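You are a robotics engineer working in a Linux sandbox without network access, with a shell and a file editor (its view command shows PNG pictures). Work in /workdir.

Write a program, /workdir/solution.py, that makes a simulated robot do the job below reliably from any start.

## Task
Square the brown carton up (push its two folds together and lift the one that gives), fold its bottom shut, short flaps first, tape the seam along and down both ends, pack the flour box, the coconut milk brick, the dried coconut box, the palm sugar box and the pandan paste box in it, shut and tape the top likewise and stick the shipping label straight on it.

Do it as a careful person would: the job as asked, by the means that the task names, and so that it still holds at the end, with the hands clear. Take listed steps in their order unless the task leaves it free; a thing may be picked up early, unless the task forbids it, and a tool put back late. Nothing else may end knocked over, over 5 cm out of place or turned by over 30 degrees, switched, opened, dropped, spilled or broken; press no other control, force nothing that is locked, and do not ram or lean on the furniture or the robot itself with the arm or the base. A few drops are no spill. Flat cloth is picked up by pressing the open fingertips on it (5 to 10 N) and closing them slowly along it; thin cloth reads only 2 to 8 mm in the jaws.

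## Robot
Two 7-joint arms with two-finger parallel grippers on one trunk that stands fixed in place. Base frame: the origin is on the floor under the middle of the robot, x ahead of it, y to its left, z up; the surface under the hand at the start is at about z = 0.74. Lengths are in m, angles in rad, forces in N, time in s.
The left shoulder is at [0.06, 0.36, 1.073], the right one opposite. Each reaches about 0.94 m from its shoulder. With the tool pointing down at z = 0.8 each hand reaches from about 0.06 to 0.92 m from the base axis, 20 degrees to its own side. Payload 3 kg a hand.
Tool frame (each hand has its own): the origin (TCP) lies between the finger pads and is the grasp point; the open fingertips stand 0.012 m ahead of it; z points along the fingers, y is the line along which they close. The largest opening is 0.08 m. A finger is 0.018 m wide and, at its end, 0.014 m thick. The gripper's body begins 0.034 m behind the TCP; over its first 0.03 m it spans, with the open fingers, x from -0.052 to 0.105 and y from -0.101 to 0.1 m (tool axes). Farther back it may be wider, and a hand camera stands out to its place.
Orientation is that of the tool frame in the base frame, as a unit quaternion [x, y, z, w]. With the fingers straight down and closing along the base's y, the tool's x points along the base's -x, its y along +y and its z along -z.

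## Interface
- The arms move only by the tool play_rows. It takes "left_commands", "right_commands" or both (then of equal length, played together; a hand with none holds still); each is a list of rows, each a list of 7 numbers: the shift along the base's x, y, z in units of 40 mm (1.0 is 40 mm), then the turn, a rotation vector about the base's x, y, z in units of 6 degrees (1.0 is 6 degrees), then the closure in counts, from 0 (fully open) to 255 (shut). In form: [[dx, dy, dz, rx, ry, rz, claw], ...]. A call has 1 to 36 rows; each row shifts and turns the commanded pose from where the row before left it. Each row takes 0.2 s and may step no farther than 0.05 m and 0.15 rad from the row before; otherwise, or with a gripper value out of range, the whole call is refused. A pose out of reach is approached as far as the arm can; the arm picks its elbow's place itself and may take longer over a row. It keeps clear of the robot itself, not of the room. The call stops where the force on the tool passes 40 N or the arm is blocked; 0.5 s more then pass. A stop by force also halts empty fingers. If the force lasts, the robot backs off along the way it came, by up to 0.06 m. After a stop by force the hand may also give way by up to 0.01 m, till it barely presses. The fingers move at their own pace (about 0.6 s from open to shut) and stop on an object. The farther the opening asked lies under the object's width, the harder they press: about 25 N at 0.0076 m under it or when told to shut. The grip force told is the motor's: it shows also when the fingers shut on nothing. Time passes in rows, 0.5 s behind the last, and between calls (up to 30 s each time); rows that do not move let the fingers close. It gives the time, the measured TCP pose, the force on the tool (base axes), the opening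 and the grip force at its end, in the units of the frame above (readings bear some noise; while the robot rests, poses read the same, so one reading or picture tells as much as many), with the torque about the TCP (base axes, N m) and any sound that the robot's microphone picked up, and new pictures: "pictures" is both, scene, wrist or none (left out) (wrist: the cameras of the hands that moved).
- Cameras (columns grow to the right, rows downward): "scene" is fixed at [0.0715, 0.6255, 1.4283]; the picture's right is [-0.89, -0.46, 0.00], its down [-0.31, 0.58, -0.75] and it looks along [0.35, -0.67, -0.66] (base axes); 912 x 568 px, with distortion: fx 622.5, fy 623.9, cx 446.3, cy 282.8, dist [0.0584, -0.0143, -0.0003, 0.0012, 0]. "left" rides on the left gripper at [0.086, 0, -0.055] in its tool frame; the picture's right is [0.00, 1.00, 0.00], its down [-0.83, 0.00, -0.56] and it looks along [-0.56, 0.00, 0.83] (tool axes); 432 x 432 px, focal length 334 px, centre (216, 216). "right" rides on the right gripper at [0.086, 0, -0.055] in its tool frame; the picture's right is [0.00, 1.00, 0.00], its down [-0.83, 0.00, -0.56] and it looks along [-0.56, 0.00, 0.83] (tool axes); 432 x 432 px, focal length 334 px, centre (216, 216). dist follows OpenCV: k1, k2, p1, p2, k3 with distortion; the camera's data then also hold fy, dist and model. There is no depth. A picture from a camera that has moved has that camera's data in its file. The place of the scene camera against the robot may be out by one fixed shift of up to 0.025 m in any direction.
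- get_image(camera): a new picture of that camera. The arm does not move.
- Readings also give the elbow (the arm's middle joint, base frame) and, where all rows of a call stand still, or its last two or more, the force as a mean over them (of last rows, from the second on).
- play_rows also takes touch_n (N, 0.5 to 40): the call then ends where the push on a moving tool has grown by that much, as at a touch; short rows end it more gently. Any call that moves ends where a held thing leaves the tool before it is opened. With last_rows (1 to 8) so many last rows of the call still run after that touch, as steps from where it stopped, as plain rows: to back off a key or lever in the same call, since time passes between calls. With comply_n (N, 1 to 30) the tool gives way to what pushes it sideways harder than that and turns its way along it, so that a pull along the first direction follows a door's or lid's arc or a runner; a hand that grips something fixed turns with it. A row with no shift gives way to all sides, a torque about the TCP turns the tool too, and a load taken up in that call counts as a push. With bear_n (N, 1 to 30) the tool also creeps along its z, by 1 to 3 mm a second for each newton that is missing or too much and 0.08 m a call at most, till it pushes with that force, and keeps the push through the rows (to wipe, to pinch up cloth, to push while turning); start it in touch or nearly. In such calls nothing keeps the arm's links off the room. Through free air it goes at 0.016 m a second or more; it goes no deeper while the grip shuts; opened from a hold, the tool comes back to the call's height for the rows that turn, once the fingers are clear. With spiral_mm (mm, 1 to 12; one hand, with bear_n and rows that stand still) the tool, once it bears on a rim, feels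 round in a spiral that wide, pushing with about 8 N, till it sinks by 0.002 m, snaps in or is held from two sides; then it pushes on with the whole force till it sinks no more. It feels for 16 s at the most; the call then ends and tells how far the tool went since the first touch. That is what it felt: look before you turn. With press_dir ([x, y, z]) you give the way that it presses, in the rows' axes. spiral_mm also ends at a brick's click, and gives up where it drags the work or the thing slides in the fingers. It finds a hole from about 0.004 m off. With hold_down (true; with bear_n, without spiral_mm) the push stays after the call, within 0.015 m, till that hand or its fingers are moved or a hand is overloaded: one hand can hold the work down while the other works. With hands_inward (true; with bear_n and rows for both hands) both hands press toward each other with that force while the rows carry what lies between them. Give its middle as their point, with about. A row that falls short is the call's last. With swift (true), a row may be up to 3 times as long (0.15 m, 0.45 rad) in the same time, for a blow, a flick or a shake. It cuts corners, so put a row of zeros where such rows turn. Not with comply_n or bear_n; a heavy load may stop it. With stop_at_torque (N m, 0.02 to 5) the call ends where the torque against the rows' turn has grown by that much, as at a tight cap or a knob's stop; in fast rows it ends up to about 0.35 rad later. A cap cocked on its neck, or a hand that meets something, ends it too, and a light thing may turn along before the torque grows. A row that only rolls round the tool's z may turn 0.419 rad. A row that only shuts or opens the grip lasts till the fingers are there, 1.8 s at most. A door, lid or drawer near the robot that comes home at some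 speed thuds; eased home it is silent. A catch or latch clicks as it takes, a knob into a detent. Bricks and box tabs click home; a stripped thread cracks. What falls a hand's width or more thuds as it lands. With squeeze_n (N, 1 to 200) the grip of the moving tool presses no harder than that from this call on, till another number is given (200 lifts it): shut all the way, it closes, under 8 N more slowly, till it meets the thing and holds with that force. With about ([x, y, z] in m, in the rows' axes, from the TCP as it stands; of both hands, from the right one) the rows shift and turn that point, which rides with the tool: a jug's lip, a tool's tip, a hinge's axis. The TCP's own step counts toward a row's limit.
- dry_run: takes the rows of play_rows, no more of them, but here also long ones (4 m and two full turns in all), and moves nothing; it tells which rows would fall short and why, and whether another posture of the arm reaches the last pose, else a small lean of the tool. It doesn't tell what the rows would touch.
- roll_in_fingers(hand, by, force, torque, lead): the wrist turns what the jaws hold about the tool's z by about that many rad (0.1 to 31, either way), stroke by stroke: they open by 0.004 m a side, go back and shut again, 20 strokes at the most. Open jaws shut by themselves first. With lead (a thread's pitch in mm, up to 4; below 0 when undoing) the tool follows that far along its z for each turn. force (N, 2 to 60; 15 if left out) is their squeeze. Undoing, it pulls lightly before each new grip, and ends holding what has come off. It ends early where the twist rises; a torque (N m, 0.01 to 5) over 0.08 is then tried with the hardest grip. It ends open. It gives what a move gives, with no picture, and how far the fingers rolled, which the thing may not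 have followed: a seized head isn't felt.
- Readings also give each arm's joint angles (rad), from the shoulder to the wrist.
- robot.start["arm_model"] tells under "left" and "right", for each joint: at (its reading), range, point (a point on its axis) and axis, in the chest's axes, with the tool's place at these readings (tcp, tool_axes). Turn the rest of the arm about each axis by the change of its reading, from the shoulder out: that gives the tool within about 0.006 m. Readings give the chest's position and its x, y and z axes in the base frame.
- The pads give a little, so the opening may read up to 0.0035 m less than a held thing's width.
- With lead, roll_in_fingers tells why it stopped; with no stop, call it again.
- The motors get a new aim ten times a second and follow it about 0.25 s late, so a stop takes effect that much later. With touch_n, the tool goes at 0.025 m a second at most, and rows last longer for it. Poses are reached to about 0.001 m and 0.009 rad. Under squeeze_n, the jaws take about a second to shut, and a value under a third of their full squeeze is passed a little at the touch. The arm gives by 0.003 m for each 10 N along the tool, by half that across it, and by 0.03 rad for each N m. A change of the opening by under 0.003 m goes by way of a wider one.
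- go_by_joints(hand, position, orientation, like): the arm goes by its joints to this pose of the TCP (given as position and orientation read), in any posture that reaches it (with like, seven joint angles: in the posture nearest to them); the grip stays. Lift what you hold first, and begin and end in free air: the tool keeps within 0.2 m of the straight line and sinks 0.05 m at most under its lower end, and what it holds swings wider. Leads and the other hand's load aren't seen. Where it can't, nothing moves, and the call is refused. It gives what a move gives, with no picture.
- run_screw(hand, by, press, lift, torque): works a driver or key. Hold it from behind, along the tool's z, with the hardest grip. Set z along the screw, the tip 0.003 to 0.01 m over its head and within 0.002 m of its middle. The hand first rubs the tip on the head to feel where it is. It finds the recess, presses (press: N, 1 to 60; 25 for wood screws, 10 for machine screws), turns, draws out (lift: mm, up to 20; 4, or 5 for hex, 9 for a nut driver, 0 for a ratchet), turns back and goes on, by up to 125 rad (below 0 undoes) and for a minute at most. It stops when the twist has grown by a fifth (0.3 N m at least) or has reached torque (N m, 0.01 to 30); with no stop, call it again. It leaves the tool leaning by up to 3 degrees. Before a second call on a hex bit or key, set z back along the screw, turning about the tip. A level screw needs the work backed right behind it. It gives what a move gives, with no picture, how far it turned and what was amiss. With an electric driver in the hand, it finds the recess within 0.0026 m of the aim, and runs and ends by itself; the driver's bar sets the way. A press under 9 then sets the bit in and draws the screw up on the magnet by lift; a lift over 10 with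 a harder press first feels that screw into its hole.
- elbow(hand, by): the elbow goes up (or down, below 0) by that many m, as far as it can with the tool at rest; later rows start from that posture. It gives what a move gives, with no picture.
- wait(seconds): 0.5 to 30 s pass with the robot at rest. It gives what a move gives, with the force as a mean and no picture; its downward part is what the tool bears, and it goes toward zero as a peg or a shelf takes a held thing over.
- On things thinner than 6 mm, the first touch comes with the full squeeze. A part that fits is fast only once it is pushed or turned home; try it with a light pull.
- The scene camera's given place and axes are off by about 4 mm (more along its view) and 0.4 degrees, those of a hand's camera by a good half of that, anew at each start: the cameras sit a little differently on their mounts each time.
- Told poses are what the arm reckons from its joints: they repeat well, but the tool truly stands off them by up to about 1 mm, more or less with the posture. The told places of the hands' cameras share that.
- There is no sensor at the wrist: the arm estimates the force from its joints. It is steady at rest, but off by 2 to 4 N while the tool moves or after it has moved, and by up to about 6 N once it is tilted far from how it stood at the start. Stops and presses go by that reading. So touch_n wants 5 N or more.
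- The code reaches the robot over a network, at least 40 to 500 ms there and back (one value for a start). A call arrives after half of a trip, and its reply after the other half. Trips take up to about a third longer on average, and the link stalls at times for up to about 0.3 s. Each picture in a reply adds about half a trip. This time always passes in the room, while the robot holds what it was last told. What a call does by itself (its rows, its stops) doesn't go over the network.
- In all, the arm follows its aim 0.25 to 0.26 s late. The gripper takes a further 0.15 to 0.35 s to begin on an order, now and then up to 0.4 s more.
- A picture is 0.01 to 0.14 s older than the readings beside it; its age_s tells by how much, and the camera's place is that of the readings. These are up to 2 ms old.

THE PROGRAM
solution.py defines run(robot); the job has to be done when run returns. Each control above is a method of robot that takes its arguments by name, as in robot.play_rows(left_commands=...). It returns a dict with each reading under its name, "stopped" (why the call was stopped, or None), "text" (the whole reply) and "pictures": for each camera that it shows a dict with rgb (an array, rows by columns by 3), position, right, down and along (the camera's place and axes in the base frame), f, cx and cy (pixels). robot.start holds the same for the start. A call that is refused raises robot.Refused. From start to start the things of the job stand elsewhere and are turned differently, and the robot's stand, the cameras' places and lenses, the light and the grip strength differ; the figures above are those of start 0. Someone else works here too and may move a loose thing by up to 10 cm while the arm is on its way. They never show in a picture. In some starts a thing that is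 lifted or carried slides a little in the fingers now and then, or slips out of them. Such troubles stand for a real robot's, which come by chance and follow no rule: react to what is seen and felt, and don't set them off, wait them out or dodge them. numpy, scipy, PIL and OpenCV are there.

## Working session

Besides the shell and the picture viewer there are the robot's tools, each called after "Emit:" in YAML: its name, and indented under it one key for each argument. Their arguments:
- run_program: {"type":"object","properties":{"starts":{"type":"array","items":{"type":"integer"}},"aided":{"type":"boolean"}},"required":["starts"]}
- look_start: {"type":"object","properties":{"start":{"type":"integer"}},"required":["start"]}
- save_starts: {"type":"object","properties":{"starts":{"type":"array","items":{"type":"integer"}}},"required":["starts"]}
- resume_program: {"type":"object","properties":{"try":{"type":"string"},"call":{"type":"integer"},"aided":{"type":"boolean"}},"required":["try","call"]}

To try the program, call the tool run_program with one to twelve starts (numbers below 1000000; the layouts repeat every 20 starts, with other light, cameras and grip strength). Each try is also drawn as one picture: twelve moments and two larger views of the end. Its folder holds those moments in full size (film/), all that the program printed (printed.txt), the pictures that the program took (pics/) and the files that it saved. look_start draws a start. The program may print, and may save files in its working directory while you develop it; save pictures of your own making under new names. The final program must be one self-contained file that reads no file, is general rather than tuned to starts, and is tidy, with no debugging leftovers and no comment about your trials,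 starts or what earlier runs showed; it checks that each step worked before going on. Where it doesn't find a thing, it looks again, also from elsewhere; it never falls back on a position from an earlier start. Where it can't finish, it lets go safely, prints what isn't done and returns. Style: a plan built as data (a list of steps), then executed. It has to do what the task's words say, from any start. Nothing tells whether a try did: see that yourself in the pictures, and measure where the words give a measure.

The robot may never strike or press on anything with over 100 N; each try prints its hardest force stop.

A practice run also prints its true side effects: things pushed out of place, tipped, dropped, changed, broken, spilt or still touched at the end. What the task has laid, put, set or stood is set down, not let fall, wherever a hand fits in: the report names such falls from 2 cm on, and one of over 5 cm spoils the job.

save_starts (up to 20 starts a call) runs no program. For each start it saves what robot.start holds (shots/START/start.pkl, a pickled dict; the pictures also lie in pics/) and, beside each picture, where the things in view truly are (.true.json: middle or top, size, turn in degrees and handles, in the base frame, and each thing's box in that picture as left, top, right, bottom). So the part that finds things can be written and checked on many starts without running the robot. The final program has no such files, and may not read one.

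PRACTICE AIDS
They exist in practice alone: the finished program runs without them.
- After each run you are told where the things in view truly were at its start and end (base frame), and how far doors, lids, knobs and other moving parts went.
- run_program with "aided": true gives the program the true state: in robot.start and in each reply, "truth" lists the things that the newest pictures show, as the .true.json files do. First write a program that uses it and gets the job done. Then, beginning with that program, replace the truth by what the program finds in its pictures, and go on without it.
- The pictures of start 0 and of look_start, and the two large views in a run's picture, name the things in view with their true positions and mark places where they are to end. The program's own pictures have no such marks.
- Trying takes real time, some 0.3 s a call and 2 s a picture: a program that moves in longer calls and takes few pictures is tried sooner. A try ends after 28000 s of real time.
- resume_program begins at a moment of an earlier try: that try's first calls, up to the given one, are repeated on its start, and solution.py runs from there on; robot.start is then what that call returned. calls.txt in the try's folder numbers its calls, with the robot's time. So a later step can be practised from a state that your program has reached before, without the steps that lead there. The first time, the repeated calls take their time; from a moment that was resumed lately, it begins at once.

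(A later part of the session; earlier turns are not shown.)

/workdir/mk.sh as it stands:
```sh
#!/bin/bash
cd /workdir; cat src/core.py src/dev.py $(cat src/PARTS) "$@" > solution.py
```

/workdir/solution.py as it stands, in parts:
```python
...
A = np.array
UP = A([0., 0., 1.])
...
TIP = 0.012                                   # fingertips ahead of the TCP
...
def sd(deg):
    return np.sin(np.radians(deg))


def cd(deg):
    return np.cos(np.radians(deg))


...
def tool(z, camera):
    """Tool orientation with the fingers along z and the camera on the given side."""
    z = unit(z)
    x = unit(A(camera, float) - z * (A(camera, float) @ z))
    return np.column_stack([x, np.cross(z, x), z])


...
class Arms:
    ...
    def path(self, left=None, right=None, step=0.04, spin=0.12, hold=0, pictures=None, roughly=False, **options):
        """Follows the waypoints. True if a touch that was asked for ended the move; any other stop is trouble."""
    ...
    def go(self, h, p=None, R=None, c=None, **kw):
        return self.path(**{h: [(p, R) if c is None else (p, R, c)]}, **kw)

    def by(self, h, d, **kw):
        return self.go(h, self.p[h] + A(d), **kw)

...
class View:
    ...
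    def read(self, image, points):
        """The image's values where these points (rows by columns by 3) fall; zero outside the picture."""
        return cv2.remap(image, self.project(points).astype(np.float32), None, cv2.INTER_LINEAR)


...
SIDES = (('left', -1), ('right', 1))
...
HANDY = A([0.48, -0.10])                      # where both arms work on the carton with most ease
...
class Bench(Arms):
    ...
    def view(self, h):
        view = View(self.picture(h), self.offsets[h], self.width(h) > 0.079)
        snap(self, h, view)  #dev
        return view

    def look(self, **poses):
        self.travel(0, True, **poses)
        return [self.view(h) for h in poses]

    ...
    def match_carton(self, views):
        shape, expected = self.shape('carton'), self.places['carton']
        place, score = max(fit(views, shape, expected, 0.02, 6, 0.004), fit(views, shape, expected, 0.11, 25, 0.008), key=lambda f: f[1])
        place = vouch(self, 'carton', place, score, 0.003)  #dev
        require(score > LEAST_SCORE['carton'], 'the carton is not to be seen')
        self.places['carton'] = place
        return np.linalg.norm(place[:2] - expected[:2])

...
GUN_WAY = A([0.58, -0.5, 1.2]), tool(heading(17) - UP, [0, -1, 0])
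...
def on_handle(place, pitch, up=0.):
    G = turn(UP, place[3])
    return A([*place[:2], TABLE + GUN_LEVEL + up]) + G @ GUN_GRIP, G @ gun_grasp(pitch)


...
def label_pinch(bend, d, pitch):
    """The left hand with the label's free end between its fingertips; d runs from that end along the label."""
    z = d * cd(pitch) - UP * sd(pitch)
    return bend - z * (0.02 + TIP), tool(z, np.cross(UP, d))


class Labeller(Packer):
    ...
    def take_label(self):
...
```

```bash
cd /workdir; cat > ed.py <<'E'
def sub(f,*pairs):
    p=f'/workdir/src/{f}.py'; s=open(p).read()
    for a,b in zip(pairs[::2],pairs[1::2]):
        assert s.count(a)>=1,(f,a); s=s.replace(a,b)
    open(p,'w').write(s)
E
python3 - <<'E'
from ed import sub
sub('carton','''            R = tool(u * sd(8) - UP * cd(8), -u)
            if self.match_carton(self.look(left=(c - u * 0.12 + UP * 0.22, R), right=(c + u * 0.17 + UP * 0.22, R))) < 0.03:
''','''            if self.match_carton(self.look(**{h: (c + u * (0.085 + s * 0.16) + UP * 0.25, tool(-UP, s * u)) for h, s in SIDES})) < 0.03:
''','''        R = tool(u * sd(8) - UP * cd(8), -u)
        beside''','''        z = u * sd(8) - UP * cd(8)
        beside''','UP * up - R[:, 2] * TIP, R, 110) for','UP * up - z * TIP, tool(z, s * u), 110) for',
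"self.p['right'] + R @ A([0.009, 0, 0.006])","self.p['right'] + self.R['right'] @ A([-0.009, 0, 0.006])",
'''tool(-u * sd(lean) - UP * cd(lean), -u)
            contact = A([0.009,''','''tool(-u * sd(lean) - UP * cd(lean), u)
            contact = A([-0.009,''',
"        self.by('left', -u * 0.10 + UP * 0.15)\n","        self.path(left=[(self.p['left'] - u * 0.03 + UP * 0.12, None), (c - u * 0.18 + UP * 0.3 + [0.03, 0, 0], tool(-UP, -u))])\n",
"np.minimum(room, 0.015) - 0.04 * np.linalg.norm(spots[:, :2] - HANDY, axis=1)","np.minimum(room, 0.012) - 0.6 * np.sum((spots[:, :2] - HANDY) ** 2, axis=1)")
sub('tape',"UP * 0.13, -w) + (0,)","UP * 0.13, w) + (0,)",
'''class Taper''','''def over_handle(place, pitch):
    """High over the handle, but no nearer to the shoulder than the arm can fold."""
    p, R = on_handle(place, pitch, 0.28)
    return A([max(p[0], 0.53), min(p[1], -0.47), p[2]]), R


class Taper''',
"        self.by('right', UP * 0.3, step=0.03)\n        self.go('right', *GUN_WAY)\n","        self.path(right=[on_handle(place, 38, 0.1), over_handle(place, 38), GUN_WAY], step=0.03)\n",
"[on_handle(home, 45, 0.3), on_handle(home, 45, 0.12)]","[over_handle(home, 45), on_handle(home, 45, 0.1)]")
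sub('label',"tool(z, np.cross(UP, d))","tool(z, np.cross(d, UP))")
sub('dev',"target, far), 0","target, -far), 0")
E
./mk.sh; ./mk20 0 4 1 12 3 6 17 19 | cut -c1-600; grep -n "self.find\|self.path(right=.on_h\|over_handle" solution.py | cut -c1-90
```

```text
4 front 0.4 t 971 calls 371 7r tape:983 j7=-1.69| 22r tape:983 j7=-2.34| 24l take_labe:1162 j7=-0.19| 24l take_labe:1163 j7=-0.17| 24l take_labe:1168 j7=-0.10|
    545,-120/15 515,-100/15 515,-100/38 515,-100/38 515,-100/38 515,-130/5 left,(0,,0),10 left,(0,,0),10 left,(0,,6),8 right,(0,,0),9 left,(0,,0),8 515,-100/98 515,-100/81
0 front 0.25 t 977 calls 371 2r set_squar:813 j4=-0.11| 7r take_gun:957 j6=-1.54| 8r put_gun_b:1031 j4=-1.37| 14l take_box:1065 j4=-0.47| 22r take_gun:957 j6=-1.48| 23r put_gun_b:1031 j4=-1.36| 24l take_labe:1162 j7=-6.02| 24l stick_lab:1192 j7=-3.08|
    450,-70/15 470,-100/13 460,-120/13 410,-100/12 450,-110/15 380,-110/14 left,(0,,0),10 left,(0,,0),9 right,(0,,0),8 right,(0,,0),9 left,(0,,0),8 480,-100/20 470,-80/15
1 front 0.25 t 978 calls 371 3l move_cart:855 j6=-0.05| 7r take_gun:957 j4=-1.12| 7r tape:983 j7=-0.27| 8r put_gun_b:1031 j4=-0.56| 9r measure_c:688 j6=-4.49| 22r take_gun:957 j4=-1.16| 22r tape:983 j7=-0.50| 23r put_gun_b:1031 j4=-0.57| 24r measure_c:688 j6=-3.68| 24l take_labe:1162 j6=-0.67| 24l stick_lab:1192 j7=-1.30|
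    480,-90/14 480,-100/40 480,-100/14 430,-100/13 460,-40/13 380,-110/13 left,(0,,0),10 left,(0,,0),9 right,(180,,12),6 right,(0,,0),8 left,(0,,-12),7 480,-20/14 470,-90/15
12 front 0.3 t 973 calls 371 7r take_gun:965 j6=-6.55| 7r tape:983 j7=-1.91| 8r put_gun_b:1031 j6=-1.06| 22r take_gun:957 j6=-1.11| 22r tape:983 j7=-2.15| 23r put_gun_b:1031 j6=-1.37|
    415,-50/13 485,-100/17 475,-100/19 455,-120/13 480,-80/13 415,-70/11 left,(0,,-12),6 left,(0,,-6),7 left,(0,,0),9 right,(0,,12),2 left,(0,,0),8 480,-60/17 510,-40/15
3 front 0.25 t 980 calls 371 7r take_gun:957 j6=-0.30| 7r take_gun:958 j6=-0.46| 7r take_gun:963 j6=-0.27| 7r take_gun:965 j4=-0.06| 8r put_gun_b:1032 j6=-0.35| 8r put_gun_b:1033 j6=-0.57| 22r tape:983 j7=-0.60| 23r put_gun_b:1032 j6=-0.36| 23r put_gun_b:1033 j6=-0.56| 24l stick_lab:1192 j6=-2.16|
    480,-100/12 480,-100/40 480,-100/35 450,-100/17 480,-100/35 420,-100/18 left,(0,,0),9 left,(0,,-12),-9 left,(0,,6),-5 right,(180,,12),6 left,(0,,12),-2 480,-100/22 470,-100/18
6 front 0.25 t 978 calls 371 7r take_gun:957 j6=-0.34| 7r take_gun:958 j6=-0.47| 7r take_gun:963 j6=-0.28| 7r take_gun:965 j4=-0.05| 8r put_gun_b:1032 j6=-0.35| 8r put_gun_b:1033 j6=-0.57| 14l take_box:1065 j4=-0.63| 14l take_box:1081 j6=-0.31| 14l stow:1103 j6=-4.70| 22r tape:983 j7=-0.78| 23r put_gun_b:1032 j6=-0.36| 23r put_gun_b:1033 j6=-0.56| 24l take_labe:1162 j6=-1.78| 24l stick_lab:1192 j7=-1.28|
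    480,-100/19 480,-100/33 480,-100/35 450,-100/17 480,-90/15 420,-170/13 left,(0,,0),10 left,(0,,0),9 left,(0,,12),3 right,(180,,6),-7 left,(0,,0),10 480,-100/22 470,-100/18
17 front 0.25 t 988 calls 371 8r put_gun_b:1031 j6=-0.35| 8r put_gun_b:1032 j6=-0.75| 14l take_box:1065 j4=-0.11| 22r tape:983 j7=-0.20| 23r put_gun_b:1031 j6=-0.36| 23r put_gun_b:1032 j6=-0.75| 24l stick_lab:1192 j3=-3.30|
    460,-100/14 460,-100/12 460,-100/14 420,-70/12 460,-130/13 380,-130/12 left,(0,,0),10 left,(0,,0),9 right,(180,,0),9 right,(180,,-6),7 left,(180,,12),0 480,-80/17 470,-100/18
19 front 0.25 t 982 calls 371 7r take_gun:957 j6=-0.82| 8r put_gun_b:1031 j4=-0.62| 9r measure_c:688 j6=-10.91| 22r tape:983 j7=-0.57| 23r put_gun_b:1031 j4=-0.59| 24r measure_c:688 j2=-10.78|
    480,-90/16 480,-100/25 480,-100/36 450,-100/18 480,-100/23 430,-120/4 left,(0,,0),9 left,(0,,0),9 left,(180,,12),3 right,(180,,12),-15 left,(0,,-12),-5 450,-100/16 470,-100/18
942:def over_handle(place, pitch):
956:        place = self.find('gun', close_view)
957:        self.path(right=[on_handle(place, 38, 0.12), on_handle(place, 38, 0.03)])
965:        self.path(right=[on_handle(place, 38, 0.1), over_handle(place, 38), GUN_WAY], 
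1031:        self.path(right=[over_handle(home, 45), on_handle(home, 45, 0.1)], step=0.03)
1065:        place, size = self.find(name, close_view), self.sizes[name]
1158:        place = self.find('label', close_view)
```

```bash
cd /workdir; python3 - <<'E'
from ed import sub
sub('label','''def label_pinch(bend, d, pitch):''','''def label_pinch(bend, d, pitch, side):''',"tool(z, np.cross(d, UP))","tool(z, np.cross(UP, d) * side)",
"        at, R = label_pinch(bend, d, 40)\n","        side = 1 if place[3] > -8 else -1             # the camera's side that spares the wrist\n        at, R = label_pinch(bend, d, 40, side)\n",
"        self.view('left')  #dev\n","        self.view('left')  #dev\n        return side\n","        self.take_label()\n","        side = self.take_label()\n","UP * extra, u, 60)","UP * extra, u, 60, side)")
E
cat > mk.sh <<'E'
#!/bin/bash
cd /workdir; (cat src/core.py src/dev.py $(cat src/PARTS); for x in "$@"; do if [ -f "$x" ]; then cat $x; else echo "$x"; fi; done) > solution.py
E
./mk.sh; ./mk20 0 4 1 12 3 6 17 19 | grep -o "^[0-9]* front\|24[lr] [^|]*" | tr '\n' ' '; ./mk.sh "LAST=8; ATTEMPTS=1; TRUST=0"
```

```text
4 front 0 front 1 front 24r measure_c:688 j6=-3.68 12 front 3 front 24l take_labe:1163 j6=-1.52 6 front 24l stick_lab:1194 j6=-2.39 17 front 19 front 24r measure_c:688 j2=-10.78 
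```

Emit:
run_program:
  starts: [0,1,3,4,5,7,8,10,12,13,16,19]
  aided: true

```text
start 0: the program ran to its end; ended at 55 s after 20 calls; force stops 1, the hardest at 46 N; side effects: kit carton back is still touched; kit carton left bottom is still touched; kit carton front bottom is still touched; picture: runs/053_start0/film.png
truly, at the start (base frame, m): brown carton middle [0.381, 0.005, 0.742], turned -93.0 degrees; flour box middle [0.417, 0.195, 0.76], turned -4.0 degrees; brown carton inside top [0.336, 0.007, 0.828], turned -93.0 degrees; coconut milk brick middle [0.331, 0.293, 0.758], turned -34.0 degrees; dried coconut box middle [0.582, -0.023, 0.759], turned -81.0 degrees; palm sugar box middle [0.593, -0.243, 0.757], turned -92.0 degrees; pandan paste box middle [0.42, 0.302, 0.757], turned 89.0 degrees; shipping label middle [0.65, 0.249, 0.815], turned -60.0 degrees; carton leaflet middle [0.766, -0.047, 0.873], turned -90.0 degrees; wooden pusher middle [0.453, 0.425, 0.781], turned -90.0 degrees; brown carton back top flap middle [0.465, -0.17, 0.752], turned to 0.0 degrees (shut 90.0, open 0.0); label feeder middle [0.672, 0.262, 0.777], turned -60.0 degrees; red tape gun middle [0.522, -0.385, 0.769], turned -2.0 degrees; crank handle middle [0.34, 0.476, 0.753], turned 0.0 degrees; brown carton front top flap middle [0.475, 0.0, 0.742], turned to 0.0 degrees (shut 90.0, open 0.0); brown carton back wall middle [0.372, -0.165, 0.752], turned to 178.0 degrees (shut 90.0, open 0.0)
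truly, at the end (base frame, m): brown carton middle [0.353, 0.003, 0.854], turned -110.0 degrees; flour box middle [0.417, 0.195, 0.76], turned -4.0 degrees; brown carton inside top [0.362, -0.029, 0.946], turned -110.0 degrees; coconut milk brick middle [0.331, 0.293, 0.758], turned -34.0 degrees; dried coconut box middle [0.582, -0.023, 0.759], turned -81.0 degrees; palm sugar box middle [0.593, -0.243, 0.757], turned -92.0 degrees; pandan paste box middle [0.42, 0.302, 0.757], turned 89.0 degrees; shipping label middle [0.65, 0.249, 0.815], turned -60.0 degrees; brown carton left wall middle [0.411, 0.037, 0.926], turned to 52.4 degrees (shut 90.0, open 0.0); brown carton left bottom flap middle [0.34, 0.046, 0.98], turned to 0.1 degrees (shut 90.0, open 0.0); brown carton right wall middle [0.332, -0.182, 0.857], turned to 52.4 degrees (shut 90.0, open 0.0); brown carton back wall middle [0.391, -0.148, 0.93], turned to 127.6 degrees (shut 90.0, open 0.0); brown carton right bottom flap middle [0.261, -0.173, 0.911], turned to -0.0 degrees (shut 90.0, open 0.0); brown carton back bottom flap middle [0.316, -0.139, 0.986], turned to 0.3 degrees (shut 90.0, open 0.0); brown carton left top flap middle [0.483, 0.028, 0.873], turned to 0.0 degrees (shut 90.0, open 0.0); brown carton right top flap middle [0.403, -0.191, 0.803], turned to 0.0 degrees (shut 90.0, open 0.0)
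truly, parts that move: brown carton back top flap turns from 90 (shut) to 0 (open) degrees: 0 at the start, 0 to 0 on the way, 0 at the end; brown carton front top flap turns from 90 (shut) to 0 (open) degrees: 0 at the start, 0 to 0 on the way, 0 at the end; brown carton back wall turns from 90 (shut) to 0 (open) degrees: 178 at the start, 127.6 to 178 on the way, 127.6 at the end; brown carton left wall turns from 90 (shut) to 0 (open) degrees: 2 at the start, 2 to 52.4 on the way, 52.4 at the end; brown carton left top flap turns from 90 (shut) to 0 (open) degrees: 0 at the start, 0 to 0 on the way, 0 at the end; brown carton back bottom flap turns from 90 (shut) to 0 (open) degrees: 0 at the start, 0 to 0.3 on the way, 0.3 at the end; brown carton left bottom flap turns from 90 (shut) to 0 (open) degrees: 0 at the start, 0 to 0.1 on the way, 0.1 at the end; brown carton right wall turns from 90 (shut) to 0 (open) degrees: 2 at the start, 2 to 52.4 on the way, 52.4 at the end
push the folds together: stopped in row 14 (left hand): the force on the tool passed its limit at 46 N (the readings are from after the stop); the commanded pose is now the measured one
Not done: push the folds together; set the carton square; turn it bottom up; fold the short bottom flaps; fold the long bottom flaps; swing it round for the gun; tape the bottom; put the gun back; swing it back; turn it on its side; turn it top up; set it clear of the boxes; pack the flour box; pack the coconut milk brick; pack the dried coconut box; pack the palm sugar box; pack the pandan paste box; set it within easy reach; fold the short top flaps; fold the long top flaps; swing it round for the gun; tape the top; put the gun back; stick the label on; take the hands away

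start 1: the program ran to its end; ended at 56 s after 20 calls; force stops 1, the hardest at 40 N; side effects: none; picture: runs/053_start1/film.png
truly, at the start (base frame, m): brown carton middle [0.393, -0.028, 0.742], turned -77.0 degrees; flour box middle [0.439, 0.188, 0.76], turned 25.0 degrees; brown carton inside top [0.349, -0.037, 0.828], turned -77.0 degrees; coconut milk brick middle [0.408, 0.327, 0.758], turned -126.0 degrees; dried coconut box middle [0.617, -0.024, 0.759], turned -64.0 degrees; palm sugar box middle [0.624, -0.247, 0.757], turned 1.0 degrees; pandan paste box middle [0.576, 0.156, 0.757], turned 167.0 degrees; shipping label middle [0.62, 0.295, 0.815], turned -74.0 degrees; label feeder middle [0.645, 0.302, 0.777], turned -74.0 degrees; brown carton back wall middle [0.431, -0.193, 0.752], turned to 178.0 degrees (shut 90.0, open 0.0); brown carton back top flap middle [0.522, -0.172, 0.752], turned to 0.0 degrees (shut 90.0, open 0.0); brown carton back bottom flap middle [0.339, -0.214, 0.752], turned to 0.0 degrees (shut 90.0, open 0.0); red tape gun middle [0.457, -0.384, 0.769], turned 11.0 degrees; wooden pusher middle [0.453, 0.425, 0.781], turned -90.0 degrees; brown carton front top flap middle [0.484, -0.007, 0.742], turned to 0.0 degrees (shut 90.0, open 0.0); brown carton left top flap middle [0.473, 0.027, 0.749], turned to 0.0 degrees (shut 90.0, open 0.0)
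truly, at the end (base frame, m): brown carton middle [0.387, 0.004, 0.742], turned -77.0 degrees; flour box middle [0.439, 0.188, 0.76], turned 25.0 degrees; brown carton inside top [0.343, -0.005, 0.829], turned -77.0 degrees; coconut milk brick middle [0.408, 0.327, 0.758], turned -126.0 degrees; dried coconut box middle [0.617, -0.024, 0.759], turned -64.0 degrees; palm sugar box middle [0.624, -0.247, 0.757], turned 1.0 degrees; pandan paste box middle [0.576, 0.156, 0.757], turned 167.0 degrees; shipping label middle [0.62, 0.295, 0.815], turned -74.0 degrees; brown carton left wall middle [0.379, 0.039, 0.756], turned to 6.7 degrees (shut 90.0, open 0.0); red tape gun middle [0.459, -0.396, 0.769], turned 7.0 degrees; brown carton right wall middle [0.431, -0.196, 0.752], turned to 6.7 degrees (shut 90.0, open 0.0); brown carton left bottom flap middle [0.291, 0.02, 0.755], turned to 0.5 degrees (shut 90.0, open 0.0); brown carton left top flap middle [0.467, 0.059, 0.755], turned to 0.5 degrees (shut 90.0, open 0.0); brown carton back wall middle [0.424, -0.16, 0.765], turned to 173.3 degrees (shut 90.0, open 0.0); brown carton right bottom flap middle [0.344, -0.215, 0.752], turned to 0.0 degrees (shut 90.0, open 0.0); brown carton right top flap middle [0.519, -0.176, 0.752], turned to 0.2 degrees (shut 90.0, open 0.0)
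truly, parts that move: brown carton back wall turns from 90 (shut) to 0 (open) degrees: 178 at the start, 150.4 to 178 on the way, 173.3 at the end; brown carton back top flap turns from 90 (shut) to 0 (open) degrees: 0 at the start, 0 to 0.2 on the way, 0.2 at the end; brown carton back bottom flap turns from 90 (shut) to 0 (open) degrees: 0 at the start, 0 to 0.2 on the way, 0.2 at the end; brown carton front top flap turns from 90 (shut) to 0 (open) degrees: 0 at the start, 0 to 0 on the way, 0 at the end; brown carton left top flap turns from 90 (shut) to 0 (open) degrees: 0 at the start, 0 to 0.5 on the way, 0.5 at the end; brown carton left wall turns from 90 (shut) to 0 (open) degrees: 2 at the start, 2 to 29.6 on the way, 6.7 at the end; brown carton left bottom flap turns from 90 (shut) to 0 (open) degrees: 0 at the start, 0 to 0.5 on the way, 0.5 at the end; brown carton right wall turns from 90 (shut) to 0 (open) degrees: 2 at the start, 2 to 29.6 on the way, 6.7 at the end
push the folds together: stopped in row 10 (left hand): the force on the tool passed its limit at 40 N (the readings are from after the stop); the commanded pose is now the measured one
Not done: push the folds together; set the carton square; turn it bottom up; fold the short bottom flaps; fold the long bottom flaps; swing it round for the gun; tape the bottom; put the gun back; swing it back; turn it on its side; turn it top up; set it clear of the boxes; pack the flour box; pack the coconut milk brick; pack the dried coconut box; pack the palm sugar box; pack the pandan paste box; set it within easy reach; fold the short top flaps; fold the long top flaps; swing it round for the gun; tape the top; put the gun back; stick the label on; take the hands away

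start 3: the program ran to its end; ended at 56 s after 20 calls; force stops 1, the hardest at 41 N; side effects: none; picture: runs/053_start3/film.png
truly, at the start (base frame, m): brown carton middle [0.433, -0.05, 0.742], turned -90.0 degrees; flour box middle [0.314, 0.239, 0.76], turned -96.0 degrees; brown carton inside top [0.388, -0.05, 0.828], turned -90.0 degrees; coconut milk brick middle [0.622, 0.135, 0.758], turned 12.0 degrees; dried coconut box middle [0.621, -0.005, 0.759], turned -92.0 degrees; palm sugar box middle [0.613, -0.292, 0.757], turned 107.0 degrees; pandan paste box middle [0.458, 0.262, 0.757], turned -138.0 degrees; shipping label middle [0.553, 0.24, 0.815], turned -90.0 degrees; carton leaflet middle [0.782, -0.135, 0.873], turned -90.0 degrees; brown carton back top flap middle [0.527, -0.22, 0.752], turned to 0.0 degrees (shut 90.0, open 0.0); label feeder middle [0.579, 0.24, 0.777], turned -90.0 degrees; brown carton back wall middle [0.433, -0.22, 0.752], turned to 178.0 degrees (shut 90.0, open 0.0); brown carton front top flap middle [0.527, -0.05, 0.742], turned to 0.0 degrees (shut 90.0, open 0.0); wooden pusher middle [0.453, 0.375, 0.781], turned -90.0 degrees; brown carton left top flap middle [0.523, -0.015, 0.749], turned to 0.0 degrees (shut 90.0, open 0.0); red tape gun middle [0.462, -0.476, 0.769], turned 10.0 degrees
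truly, at the end (base frame, m): brown carton middle [0.435, -0.039, 0.742], turned -90.0 degrees; flour box middle [0.314, 0.239, 0.76], turned -96.0 degrees; brown carton inside top [0.391, -0.039, 0.828], turned -90.0 degrees; coconut milk brick middle [0.622, 0.135, 0.758], turned 12.0 degrees; dried coconut box middle [0.621, -0.005, 0.759], turned -92.0 degrees; palm sugar box middle [0.613, -0.292, 0.757], turned 107.0 degrees; shipping label middle [0.553, 0.24, 0.815], turned -90.0 degrees; brown carton left wall middle [0.435, -0.003, 0.758], turned to 8.1 degrees (shut 90.0, open 0.0); brown carton right wall middle [0.435, -0.244, 0.754], turned to 8.1 degrees (shut 90.0, open 0.0); brown carton back wall middle [0.435, -0.208, 0.77], turned to 171.9 degrees (shut 90.0, open 0.0); brown carton left bottom flap middle [0.345, -0.003, 0.758], turned to 0.0 degrees (shut 90.0, open 0.0); brown carton left top flap middle [0.525, -0.003, 0.758], turned to 0.0 degrees (shut 90.0, open 0.0); brown carton right bottom flap middle [0.345, -0.244, 0.754], turned to -0.0 degrees (shut 90.0, open 0.0); brown carton right top flap middle [0.525, -0.244, 0.754], turned to -0.0 degrees (shut 90.0, open 0.0); brown carton back bottom flap middle [0.341, -0.208, 0.77], turned to 0.0 degrees (shut 90.0, open 0.0); brown carton back top flap middle [0.529, -0.208, 0.77], turned to 0.0 degrees (shut 90.0, open 0.0)
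truly, parts that move: brown carton back top flap turns from 90 (shut) to 0 (open) degrees: 0 at the start, 0 to 0 on the way, 0 at the end; brown carton back wall turns from 90 (shut) to 0 (open) degrees: 178 at the start, 131 to 178 on the way, 171.9 at the end; brown carton front top flap turns from 90 (shut) to 0 (open) degrees: 0 at the start, 0 to 0.2 on the way, 0.2 at the end; brown carton left top flap turns from 90 (shut) to 0 (open) degrees: 0 at the start, 0 to 0 on the way, 0 at the end; brown carton back bottom flap turns from 90 (shut) to 0 (open) degrees: 0 at the start, 0 to 0 on the way, 0 at the end; brown carton left wall turns from 90 (shut) to 0 (open) degrees: 2 at the start, 2 to 49 on the way, 8.1 at the end; brown carton front bottom flap turns from 90 (shut) to 0 (open) degrees: 0 at the start, 0 to 0.1 on the way, 0.1 at the end; brown carton left bottom flap turns from 90 (shut) to 0 (open) degrees: 0 at the start, 0 to 0 on the way, 0 at the end
push the folds together: stopped in row 16 (right hand): the force on the tool passed its limit at 41 N (the readings are from after the stop); the commanded pose is now the measured one
Not done: push the folds together; set the carton square; turn it bottom up; fold the short bottom flaps; fold the long bottom flaps; swing it round for the gun; tape the bottom; put the gun back; swing it back; turn it on its side; turn it top up; set it clear of the boxes; pack the flour box; pack the coconut milk brick; pack the dried coconut box; pack the palm sugar box; pack the pandan paste box; set it within easy reach; fold the short top flaps; fold the long top flaps; swing it round for the gun; tape the top; put the gun back; stick the label on; take the hands away

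start 4: the program ran to its end; ended at 64 s after 20 calls; force stops 1, the hardest at 40 N; side effects: none; picture: runs/053_start4/film.png
truly, at the start (base frame, m): brown carton middle [0.518, -0.103, 0.742], turned -90.0 degrees; flour box middle [0.556, 0.106, 0.76], turned 20.0 degrees; brown carton inside top [0.473, -0.103, 0.828], turned -90.0 degrees; coconut milk brick middle [0.492, 0.274, 0.758], turned -14.0 degrees; dried coconut box middle [0.75, 0.028, 0.759], turned -112.0 degrees; palm sugar box middle [0.741, -0.165, 0.757], turned 2.0 degrees; pandan paste box middle [0.663, 0.21, 0.757], turned -151.0 degrees; shipping label middle [0.79, 0.185, 0.815], turned -59.0 degrees; wooden pusher middle [0.603, 0.325, 0.781], turned -90.0 degrees; brown carton back top flap middle [0.612, -0.273, 0.752], turned to 0.0 degrees (shut 90.0, open 0.0); brown carton front top flap middle [0.612, -0.103, 0.742], turned to 0.0 degrees (shut 90.0, open 0.0); brown carton back wall middle [0.518, -0.273, 0.752], turned to 178.0 degrees (shut 90.0, open 0.0); brown carton left top flap middle [0.608, -0.068, 0.749], turned to 0.0 degrees (shut 90.0, open 0.0); crank handle middle [0.49, 0.376, 0.753], turned 0.0 degrees; carton leaflet middle [0.932, -0.185, 0.873], turned -90.0 degrees; brown carton left wall middle [0.518, -0.068, 0.749], turned to 2.0 degrees (shut 90.0, open 0.0)
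truly, at the end (base frame, m): brown carton middle [0.508, -0.071, 0.742], turned -91.0 degrees; flour box middle [0.556, 0.106, 0.76], turned 20.0 degrees; brown carton inside top [0.464, -0.07, 0.828], turned -91.0 degrees; coconut milk brick middle [0.492, 0.274, 0.758], turned -14.0 degrees; dried coconut box middle [0.75, 0.028, 0.759], turned -112.0 degrees; palm sugar box middle [0.741, -0.165, 0.757], turned 2.0 degrees; pandan paste box middle [0.663, 0.21, 0.757], turned -151.0 degrees; shipping label middle [0.79, 0.185, 0.815], turned -59.0 degrees; brown carton left wall middle [0.509, -0.035, 0.756], turned to 7.0 degrees (shut 90.0, open 0.0); brown carton left top flap middle [0.599, -0.037, 0.756], turned to 0.4 degrees (shut 90.0, open 0.0); brown carton right wall middle [0.505, -0.276, 0.752], turned to 7.0 degrees (shut 90.0, open 0.0); brown carton left bottom flap middle [0.419, -0.034, 0.756], turned to 0.1 degrees (shut 90.0, open 0.0); brown carton back wall middle [0.505, -0.24, 0.766], turned to 173.0 degrees (shut 90.0, open 0.0); brown carton right top flap middle [0.594, -0.277, 0.753], turned to 0.8 degrees (shut 90.0, open 0.0); brown carton back top flap middle [0.599, -0.242, 0.767], turned to -0.5 degrees (shut 90.0, open 0.0); brown carton front top flap middle [0.602, -0.073, 0.742], turned to 0.1 degrees (shut 90.0, open 0.0)
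truly, parts that move: brown carton back top flap turns from 90 (shut) to 0 (open) degrees: 0 at the start, -0.5 to 0 on the way, -0.5 at the end; brown carton front top flap turns from 90 (shut) to 0 (open) degrees: 0 at the start, 0 to 0.1 on the way, 0.1 at the end; brown carton back wall turns from 90 (shut) to 0 (open) degrees: 178 at the start, 145 to 178 on the way, 173 at the end; brown carton left top flap turns from 90 (shut) to 0 (open) degrees: 0 at the start, 0 to 0.4 on the way, 0.4 at the end; brown carton left wall turns from 90 (shut) to 0 (open) degrees: 2 at the start, 2 to 35 on the way, 7 at the end; brown carton left bottom flap turns from 90 (shut) to 0 (open) degrees: 0 at the start, 0 to 0.1 on the way, 0.1 at the end; brown carton front bottom flap turns from 90 (shut) to 0 (open) degrees: 0 at the start, 0 to 0 on the way, 0 at the end; brown carton back bottom flap turns from 90 (shut) to 0 (open) degrees: 0 at the start, -0.1 to 0 on the way, -0.1 at the end
push the folds together: stopped in row 11 (left hand): the force on the tool passed its limit at 40 N (the readings are from after the stop); the commanded pose is now the measured one
Not done: push the folds together; set the carton square; turn it bottom up; fold the short bottom flaps; fold the long bottom flaps; swing it round for the gun; tape the bottom; put the gun back; swing it back; turn it on its side; turn it top up; set it clear of the boxes; pack the flour box; pack the coconut milk brick; pack the dried coconut box; pack the palm sugar box; pack the pandan paste box; set it within easy reach; fold the short top flaps; fold the long top flaps; swing it round for the gun; tape the top; put the gun back; stick the label on; take the hands away

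start 5: the program ran to its end; ended at 54 s after 20 calls; force stops 1, the hardest at 40 N; side effects: none; picture: runs/053_start5/film.png
truly, at the start (base frame, m): brown carton middle [0.533, 0.0, 0.742], turned -90.0 degrees; flour box middle [0.493, 0.22, 0.76], turned 167.0 degrees; brown carton inside top [0.488, 0.0, 0.828], turned -90.0 degrees; coconut milk brick middle [0.47, 0.333, 0.758], turned -83.0 degrees; dried coconut box middle [0.721, 0.045, 0.759], turned -92.0 degrees; palm sugar box middle [0.729, -0.176, 0.757], turned 72.0 degrees; pandan paste box middle [0.602, 0.15, 0.757], turned -180.0 degrees; shipping label middle [0.653, 0.29, 0.815], turned -90.0 degrees; wooden pusher middle [0.553, 0.425, 0.781], turned -90.0 degrees; label feeder middle [0.679, 0.29, 0.777], turned -90.0 degrees; crank handle middle [0.44, 0.476, 0.753], turned 0.0 degrees; brown carton back wall middle [0.533, -0.17, 0.752], turned to 178.0 degrees (shut 90.0, open 0.0); brown carton back top flap middle [0.627, -0.17, 0.752], turned to 0.0 degrees (shut 90.0, open 0.0); brown carton right wall middle [0.533, -0.205, 0.745], turned to 2.0 degrees (shut 90.0, open 0.0); brown carton back bottom flap middle [0.439, -0.17, 0.752], turned to 0.0 degrees (shut 90.0, open 0.0); brown carton right top flap middle [0.623, -0.205, 0.745], turned to -0.0 degrees (shut 90.0, open 0.0)
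truly, at the end (base frame, m): brown carton middle [0.537, 0.0, 0.742], turned -90.0 degrees; brown carton inside top [0.492, 0.0, 0.828], turned -90.0 degrees; dried coconut box middle [0.721, 0.045, 0.759], turned -92.0 degrees; palm sugar box middle [0.729, -0.176, 0.757], turned 72.0 degrees; pandan paste box middle [0.605, 0.168, 0.757], turned 167.0 degrees; shipping label middle [0.653, 0.29, 0.815], turned -90.0 degrees; brown carton back wall middle [0.536, -0.166, 0.78], turned to 168.4 degrees (shut 90.0, open 0.0); brown carton left wall middle [0.537, 0.037, 0.763], turned to 11.6 degrees (shut 90.0, open 0.0); brown carton right wall middle [0.536, -0.204, 0.759], turned to 11.6 degrees (shut 90.0, open 0.0); brown carton left top flap middle [0.627, 0.037, 0.763], turned to 0.0 degrees (shut 90.0, open 0.0); brown carton left bottom flap middle [0.447, 0.037, 0.763], turned to 0.0 degrees (shut 90.0, open 0.0); brown carton back top flap middle [0.63, -0.166, 0.78], turned to 0.0 degrees (shut 90.0, open 0.0); brown carton back bottom flap middle [0.443, -0.166, 0.78], turned to 0.0 degrees (shut 90.0, open 0.0); brown carton right top flap middle [0.626, -0.203, 0.759], turned to -0.1 degrees (shut 90.0, open 0.0); brown carton right bottom flap middle [0.447, -0.203, 0.759], turned to -0.1 degrees (shut 90.0, open 0.0); red tape gun middle [0.562, -0.426, 0.769], turned 10.0 degrees
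truly, parts that move: brown carton back wall turns from 90 (shut) to 0 (open) degrees: 178 at the start, 132 to 178 on the way, 168.4 at the end; brown carton back top flap turns from 90 (shut) to 0 (open) degrees: 0 at the start, 0 to 0 on the way, 0 at the end; brown carton right wall turns from 90 (shut) to 0 (open) degrees: 2 at the start, 2 to 48 on the way, 11.6 at the end; brown carton back bottom flap turns from 90 (shut) to 0 (open) degrees: 0 at the start, 0 to 0 on the way, 0 at the end; brown carton right top flap turns from 90 (shut) to 0 (open) degrees: -0 at the start, -0.1 to -0 on the way, -0.1 at the end; brown carton left bottom flap turns from 90 (shut) to 0 (open) degrees: 0 at the start, 0 to 0 on the way, 0 at the end; brown carton right bottom flap turns from 90 (shut) to 0 (open) degrees: -0 at the start, -0.1 to -0 on the way, -0.1 at the end; brown carton left top flap turns from 90 (shut) to 0 (open) degrees: 0 at the start, 0 to 0 on the way, 0 at the end
push the folds together: stopped in row 17 (right hand): the force on the tool passed its limit at 40 N (the readings are from after the stop); the commanded pose is now the measured one
Not done: push the folds together; set the carton square; turn it bottom up; fold the short bottom flaps; fold the long bottom flaps; swing it round for the gun; tape the bottom; put the gun back; swing it back; turn it on its side; turn it top up; set it clear of the boxes; pack the flour box; pack the coconut milk brick; pack the dried coconut box; pack the palm sugar box; pack the pandan paste box; set it within easy reach; fold the short top flaps; fold the long top flaps; swing it round for the gun; tape the top; put the gun back; stick the label on; take the hands away

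start 7: the program ran to its end; ended at 53 s after 20 calls; force stops 1, the hardest at 40 N; side effects: none; picture: runs/053_start7/film.png
truly, at the start (base frame, m): flour box middle [0.463, 0.167, 0.76], turned 174.0 degrees; brown carton inside top [0.388, -0.046, 0.828], turned -93.0 degrees; coconut milk brick middle [0.472, 0.273, 0.758], turned 147.0 degrees; dried coconut box middle [0.663, -0.008, 0.759], turned -99.0 degrees; palm sugar box middle [0.662, -0.243, 0.757], turned -94.0 degrees; pandan paste box middle [0.644, 0.097, 0.757], turned -15.0 degrees; shipping label middle [0.619, 0.264, 0.815], turned -105.0 degrees; wooden pusher middle [0.503, 0.375, 0.781], turned -90.0 degrees; brown carton back top flap middle [0.519, -0.223, 0.752], turned to 0.0 degrees (shut 90.0, open 0.0); label feeder middle [0.644, 0.258, 0.777], turned -105.0 degrees; brown carton front top flap middle [0.527, -0.053, 0.742], turned to 0.0 degrees (shut 90.0, open 0.0); brown carton left top flap middle [0.525, -0.018, 0.749], turned to 0.0 degrees (shut 90.0, open 0.0); brown carton back wall middle [0.425, -0.218, 0.752], turned to 178.0 degrees (shut 90.0, open 0.0); carton leaflet middle [0.827, -0.112, 0.873], turned -89.0 degrees; crank handle middle [0.39, 0.426, 0.753], turned 0.0 degrees; brown carton left wall middle [0.435, -0.013, 0.749], turned to 2.0 degrees (shut 90.0, open 0.0)
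truly, at the end (base frame, m): brown carton middle [0.44, -0.022, 0.742], turned -95.0 degrees; brown carton inside top [0.396, -0.018, 0.829], turned -95.0 degrees; dried coconut box middle [0.663, -0.008, 0.759], turned -99.0 degrees; palm sugar box middle [0.662, -0.243, 0.757], turned -94.0 degrees; pandan paste box middle [0.644, 0.097, 0.757], turned -15.0 degrees; shipping label middle [0.619, 0.264, 0.815], turned -105.0 degrees; brown carton left wall middle [0.444, 0.014, 0.757], turned to 7.5 degrees (shut 90.0, open 0.0); brown carton right wall middle [0.422, -0.226, 0.753], turned to 7.5 degrees (shut 90.0, open 0.0); brown carton left bottom flap middle [0.354, 0.021, 0.756], turned to 0.7 degrees (shut 90.0, open 0.0); brown carton back wall middle [0.426, -0.19, 0.768], turned to 172.5 degrees (shut 90.0, open 0.0); brown carton left top flap middle [0.533, 0.006, 0.756], turned to 0.5 degrees (shut 90.0, open 0.0); brown carton right top flap middle [0.512, -0.234, 0.753], turned to 0.5 degrees (shut 90.0, open 0.0); brown carton right bottom flap middle [0.333, -0.218, 0.754], turned to 1.1 degrees (shut 90.0, open 0.0); brown carton back top flap middle [0.519, -0.198, 0.768], turned to 0.0 degrees (shut 90.0, open 0.0); brown carton back bottom flap middle [0.332, -0.182, 0.769], turned to -0.6 degrees (shut 90.0, open 0.0); brown carton front bottom flap middle [0.347, -0.014, 0.742], turned to -0.1 degrees (shut 90.0, open 0.0)
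truly, parts that move: brown carton back top flap turns from 90 (shut) to 0 (open) degrees: 0 at the start, 0 to 0 on the way, 0 at the end; brown carton front top flap turns from 90 (shut) to 0 (open) degrees: 0 at the start, 0 to 0 on the way, 0 at the end; brown carton left top flap turns from 90 (shut) to 0 (open) degrees: 0 at the start, 0 to 0.5 on the way, 0.5 at the end; brown carton back wall turns from 90 (shut) to 0 (open) degrees: 178 at the start, 147.2 to 178 on the way, 172.5 at the end; brown carton left wall turns from 90 (shut) to 0 (open) degrees: 2 at the start, 2 to 32.8 on the way, 7.5 at the end; brown carton back bottom flap turns from 90 (shut) to 0 (open) degrees: 0 at the start, -0.6 to 0 on the way, -0.6 at the end; brown carton front bottom flap turns from 90 (shut) to 0 (open) degrees: 0 at the start, -0.1 to 0 on the way, -0.1 at the end; brown carton left bottom flap turns from 90 (shut) to 0 (open) degrees: 0 at the start, 0 to 0.7 on the way, 0.7 at the end
push the folds together: stopped in row 10 (left hand): the force on the tool passed its limit at 40 N (the readings are from after the stop); the commanded pose is now the measured one
Not done: push the folds together; set the carton square; turn it bottom up; fold the short bottom flaps; fold the long bottom flaps; swing it round for the gun; tape the bottom; put the gun back; swing it back; turn it on its side; turn it top up; set it clear of the boxes; pack the flour box; pack the coconut milk brick; pack the dried coconut box; pack the palm sugar box; pack the pandan paste box; set it within easy reach; fold the short top flaps; fold the long top flaps; swing it round for the gun; tape the top; put the gun back; stick the label on; take the hands away

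start 8: the program ran to its end; ended at 57 s after 20 calls; force stops 1, the hardest at 40 N; side effects: none; picture: runs/053_start8/film.png
truly, at the start (base frame, m): brown carton middle [0.583, -0.1, 0.742], turned -90.0 degrees; flour box middle [0.577, 0.158, 0.76], turned 115.0 degrees; brown carton inside top [0.538, -0.1, 0.828], turned -90.0 degrees; coconut milk brick middle [0.461, 0.242, 0.758], turned 30.0 degrees; dried coconut box middle [0.771, -0.055, 0.759], turned -92.0 degrees; palm sugar box middle [0.771, -0.295, 0.757], turned -87.0 degrees; pandan paste box middle [0.711, 0.087, 0.757], turned -15.0 degrees; shipping label middle [0.703, 0.19, 0.815], turned -90.0 degrees; brown carton back bottom flap middle [0.489, -0.27, 0.752], turned to 0.0 degrees (shut 90.0, open 0.0); brown carton right bottom flap middle [0.493, -0.305, 0.745], turned to -0.0 degrees (shut 90.0, open 0.0); brown carton back wall middle [0.583, -0.27, 0.752], turned to 178.0 degrees (shut 90.0, open 0.0); label feeder middle [0.729, 0.19, 0.777], turned -90.0 degrees; wooden pusher middle [0.603, 0.325, 0.781], turned -90.0 degrees; brown carton right wall middle [0.583, -0.305, 0.745], turned to 2.0 degrees (shut 90.0, open 0.0); brown carton back top flap middle [0.677, -0.27, 0.752], turned to 0.0 degrees (shut 90.0, open 0.0); brown carton right top flap middle [0.673, -0.305, 0.745], turned to -0.0 degrees (shut 90.0, open 0.0)
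truly, at the end (base frame, m): brown carton middle [0.584, -0.092, 0.742], turned -90.0 degrees; flour box middle [0.577, 0.158, 0.76], turned 115.0 degrees; brown carton inside top [0.54, -0.092, 0.828], turned -90.0 degrees; coconut milk brick middle [0.461, 0.242, 0.758], turned 30.0 degrees; dried coconut box middle [0.771, -0.055, 0.759], turned -92.0 degrees; palm sugar box middle [0.771, -0.295, 0.757], turned -87.0 degrees; pandan paste box middle [0.711, 0.087, 0.757], turned -15.0 degrees; brown carton left wall middle [0.584, -0.056, 0.759], turned to 9.2 degrees (shut 90.0, open 0.0); brown carton right wall middle [0.584, -0.296, 0.755], turned to 9.2 degrees (shut 90.0, open 0.0); brown carton back wall middle [0.584, -0.26, 0.773], turned to 170.8 degrees (shut 90.0, open 0.0); brown carton left top flap middle [0.674, -0.055, 0.759], turned to 0.0 degrees (shut 90.0, open 0.0); brown carton left bottom flap middle [0.494, -0.056, 0.759], turned to 0.0 degrees (shut 90.0, open 0.0); brown carton right top flap middle [0.674, -0.296, 0.755], turned to -0.0 degrees (shut 90.0, open 0.0); brown carton right bottom flap middle [0.495, -0.296, 0.755], turned to -0.0 degrees (shut 90.0, open 0.0); brown carton back top flap middle [0.678, -0.26, 0.773], turned to 0.0 degrees (shut 90.0, open 0.0); brown carton back bottom flap middle [0.491, -0.26, 0.773], turned to 0.0 degrees (shut 90.0, open 0.0)
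truly, parts that move: brown carton back bottom flap turns from 90 (shut) to 0 (open) degrees: 0 at the start, 0 to 0 on the way, 0 at the end; brown carton right bottom flap turns from 90 (shut) to 0 (open) degrees: -0 at the start, -0 to -0 on the way, -0 at the end; brown carton back wall turns from 90 (shut) to 0 (open) degrees: 178 at the start, 127.7 to 178 on the way, 170.8 at the end; brown carton right wall turns from 90 (shut) to 0 (open) degrees: 2 at the start, 2 to 52.3 on the way, 9.2 at the end; brown carton back top flap turns from 90 (shut) to 0 (open) degrees: 0 at the start, 0 to 0 on the way, 0 at the end; brown carton right top flap turns from 90 (shut) to 0 (open) degrees: -0 at the start, -0 to -0 on the way, -0 at the end; brown carton left bottom flap turns from 90 (shut) to 0 (open) degrees: 0 at the start, 0 to 0 on the way, 0 at the end; brown carton front bottom flap turns from 90 (shut) to 0 (open) degrees: 0 at the start, 0 to 0 on the way, 0 at the end
push the folds together: stopped in row 16 (right hand): the force on the tool passed its limit at 40 N (the readings are from after the stop); the commanded pose is now the measured one
Not done: push the folds together; set the carton square; turn it bottom up; fold the short bottom flaps; fold the long bottom flaps; swing it round for the gun; tape the bottom; put the gun back; swing it back; turn it on its side; turn it top up; set it clear of the boxes; pack the flour box; pack the coconut milk brick; pack the dried coconut box; pack the palm sugar box; pack the pandan paste box; set it within easy reach; fold the short top flaps; fold the long top flaps; swing it round for the gun; tape the top; put the gun back; stick the label on; take the hands away

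start 10: the program ran to its end; ended at 90 s after 25 calls; force stops 0; side effects: none; picture: runs/053_start10/film.png
truly, at the start (base frame, m): brown carton middle [0.382, -0.046, 0.742], turned -79.0 degrees; flour box middle [0.351, 0.126, 0.76], turned 179.0 degrees; brown carton inside top [0.338, -0.055, 0.828], turned -79.0 degrees; coconut milk brick middle [0.302, 0.239, 0.758], turned -61.0 degrees; dried coconut box middle [0.591, 0.019, 0.759], turned -94.0 degrees; palm sugar box middle [0.633, -0.125, 0.757], turned -95.0 degrees; pandan paste box middle [0.496, 0.25, 0.757], turned -80.0 degrees; shipping label middle [0.58, 0.18, 0.815], turned -100.0 degrees; brown carton back top flap middle [0.507, -0.194, 0.752], turned to 0.0 degrees (shut 90.0, open 0.0); brown carton back wall middle [0.415, -0.212, 0.752], turned to 178.0 degrees (shut 90.0, open 0.0); brown carton front top flap middle [0.474, -0.027, 0.742], turned to 0.0 degrees (shut 90.0, open 0.0); brown carton left top flap middle [0.463, 0.006, 0.749], turned to 0.0 degrees (shut 90.0, open 0.0); brown carton left wall middle [0.375, -0.011, 0.749], turned to 2.0 degrees (shut 90.0, open 0.0); label feeder middle [0.605, 0.176, 0.777], turned -100.0 degrees; brown carton back bottom flap middle [0.323, -0.231, 0.752], turned to 0.0 degrees (shut 90.0, open 0.0); brown carton front bottom flap middle [0.29, -0.064, 0.742], turned to 0.0 degrees (shut 90.0, open 0.0)
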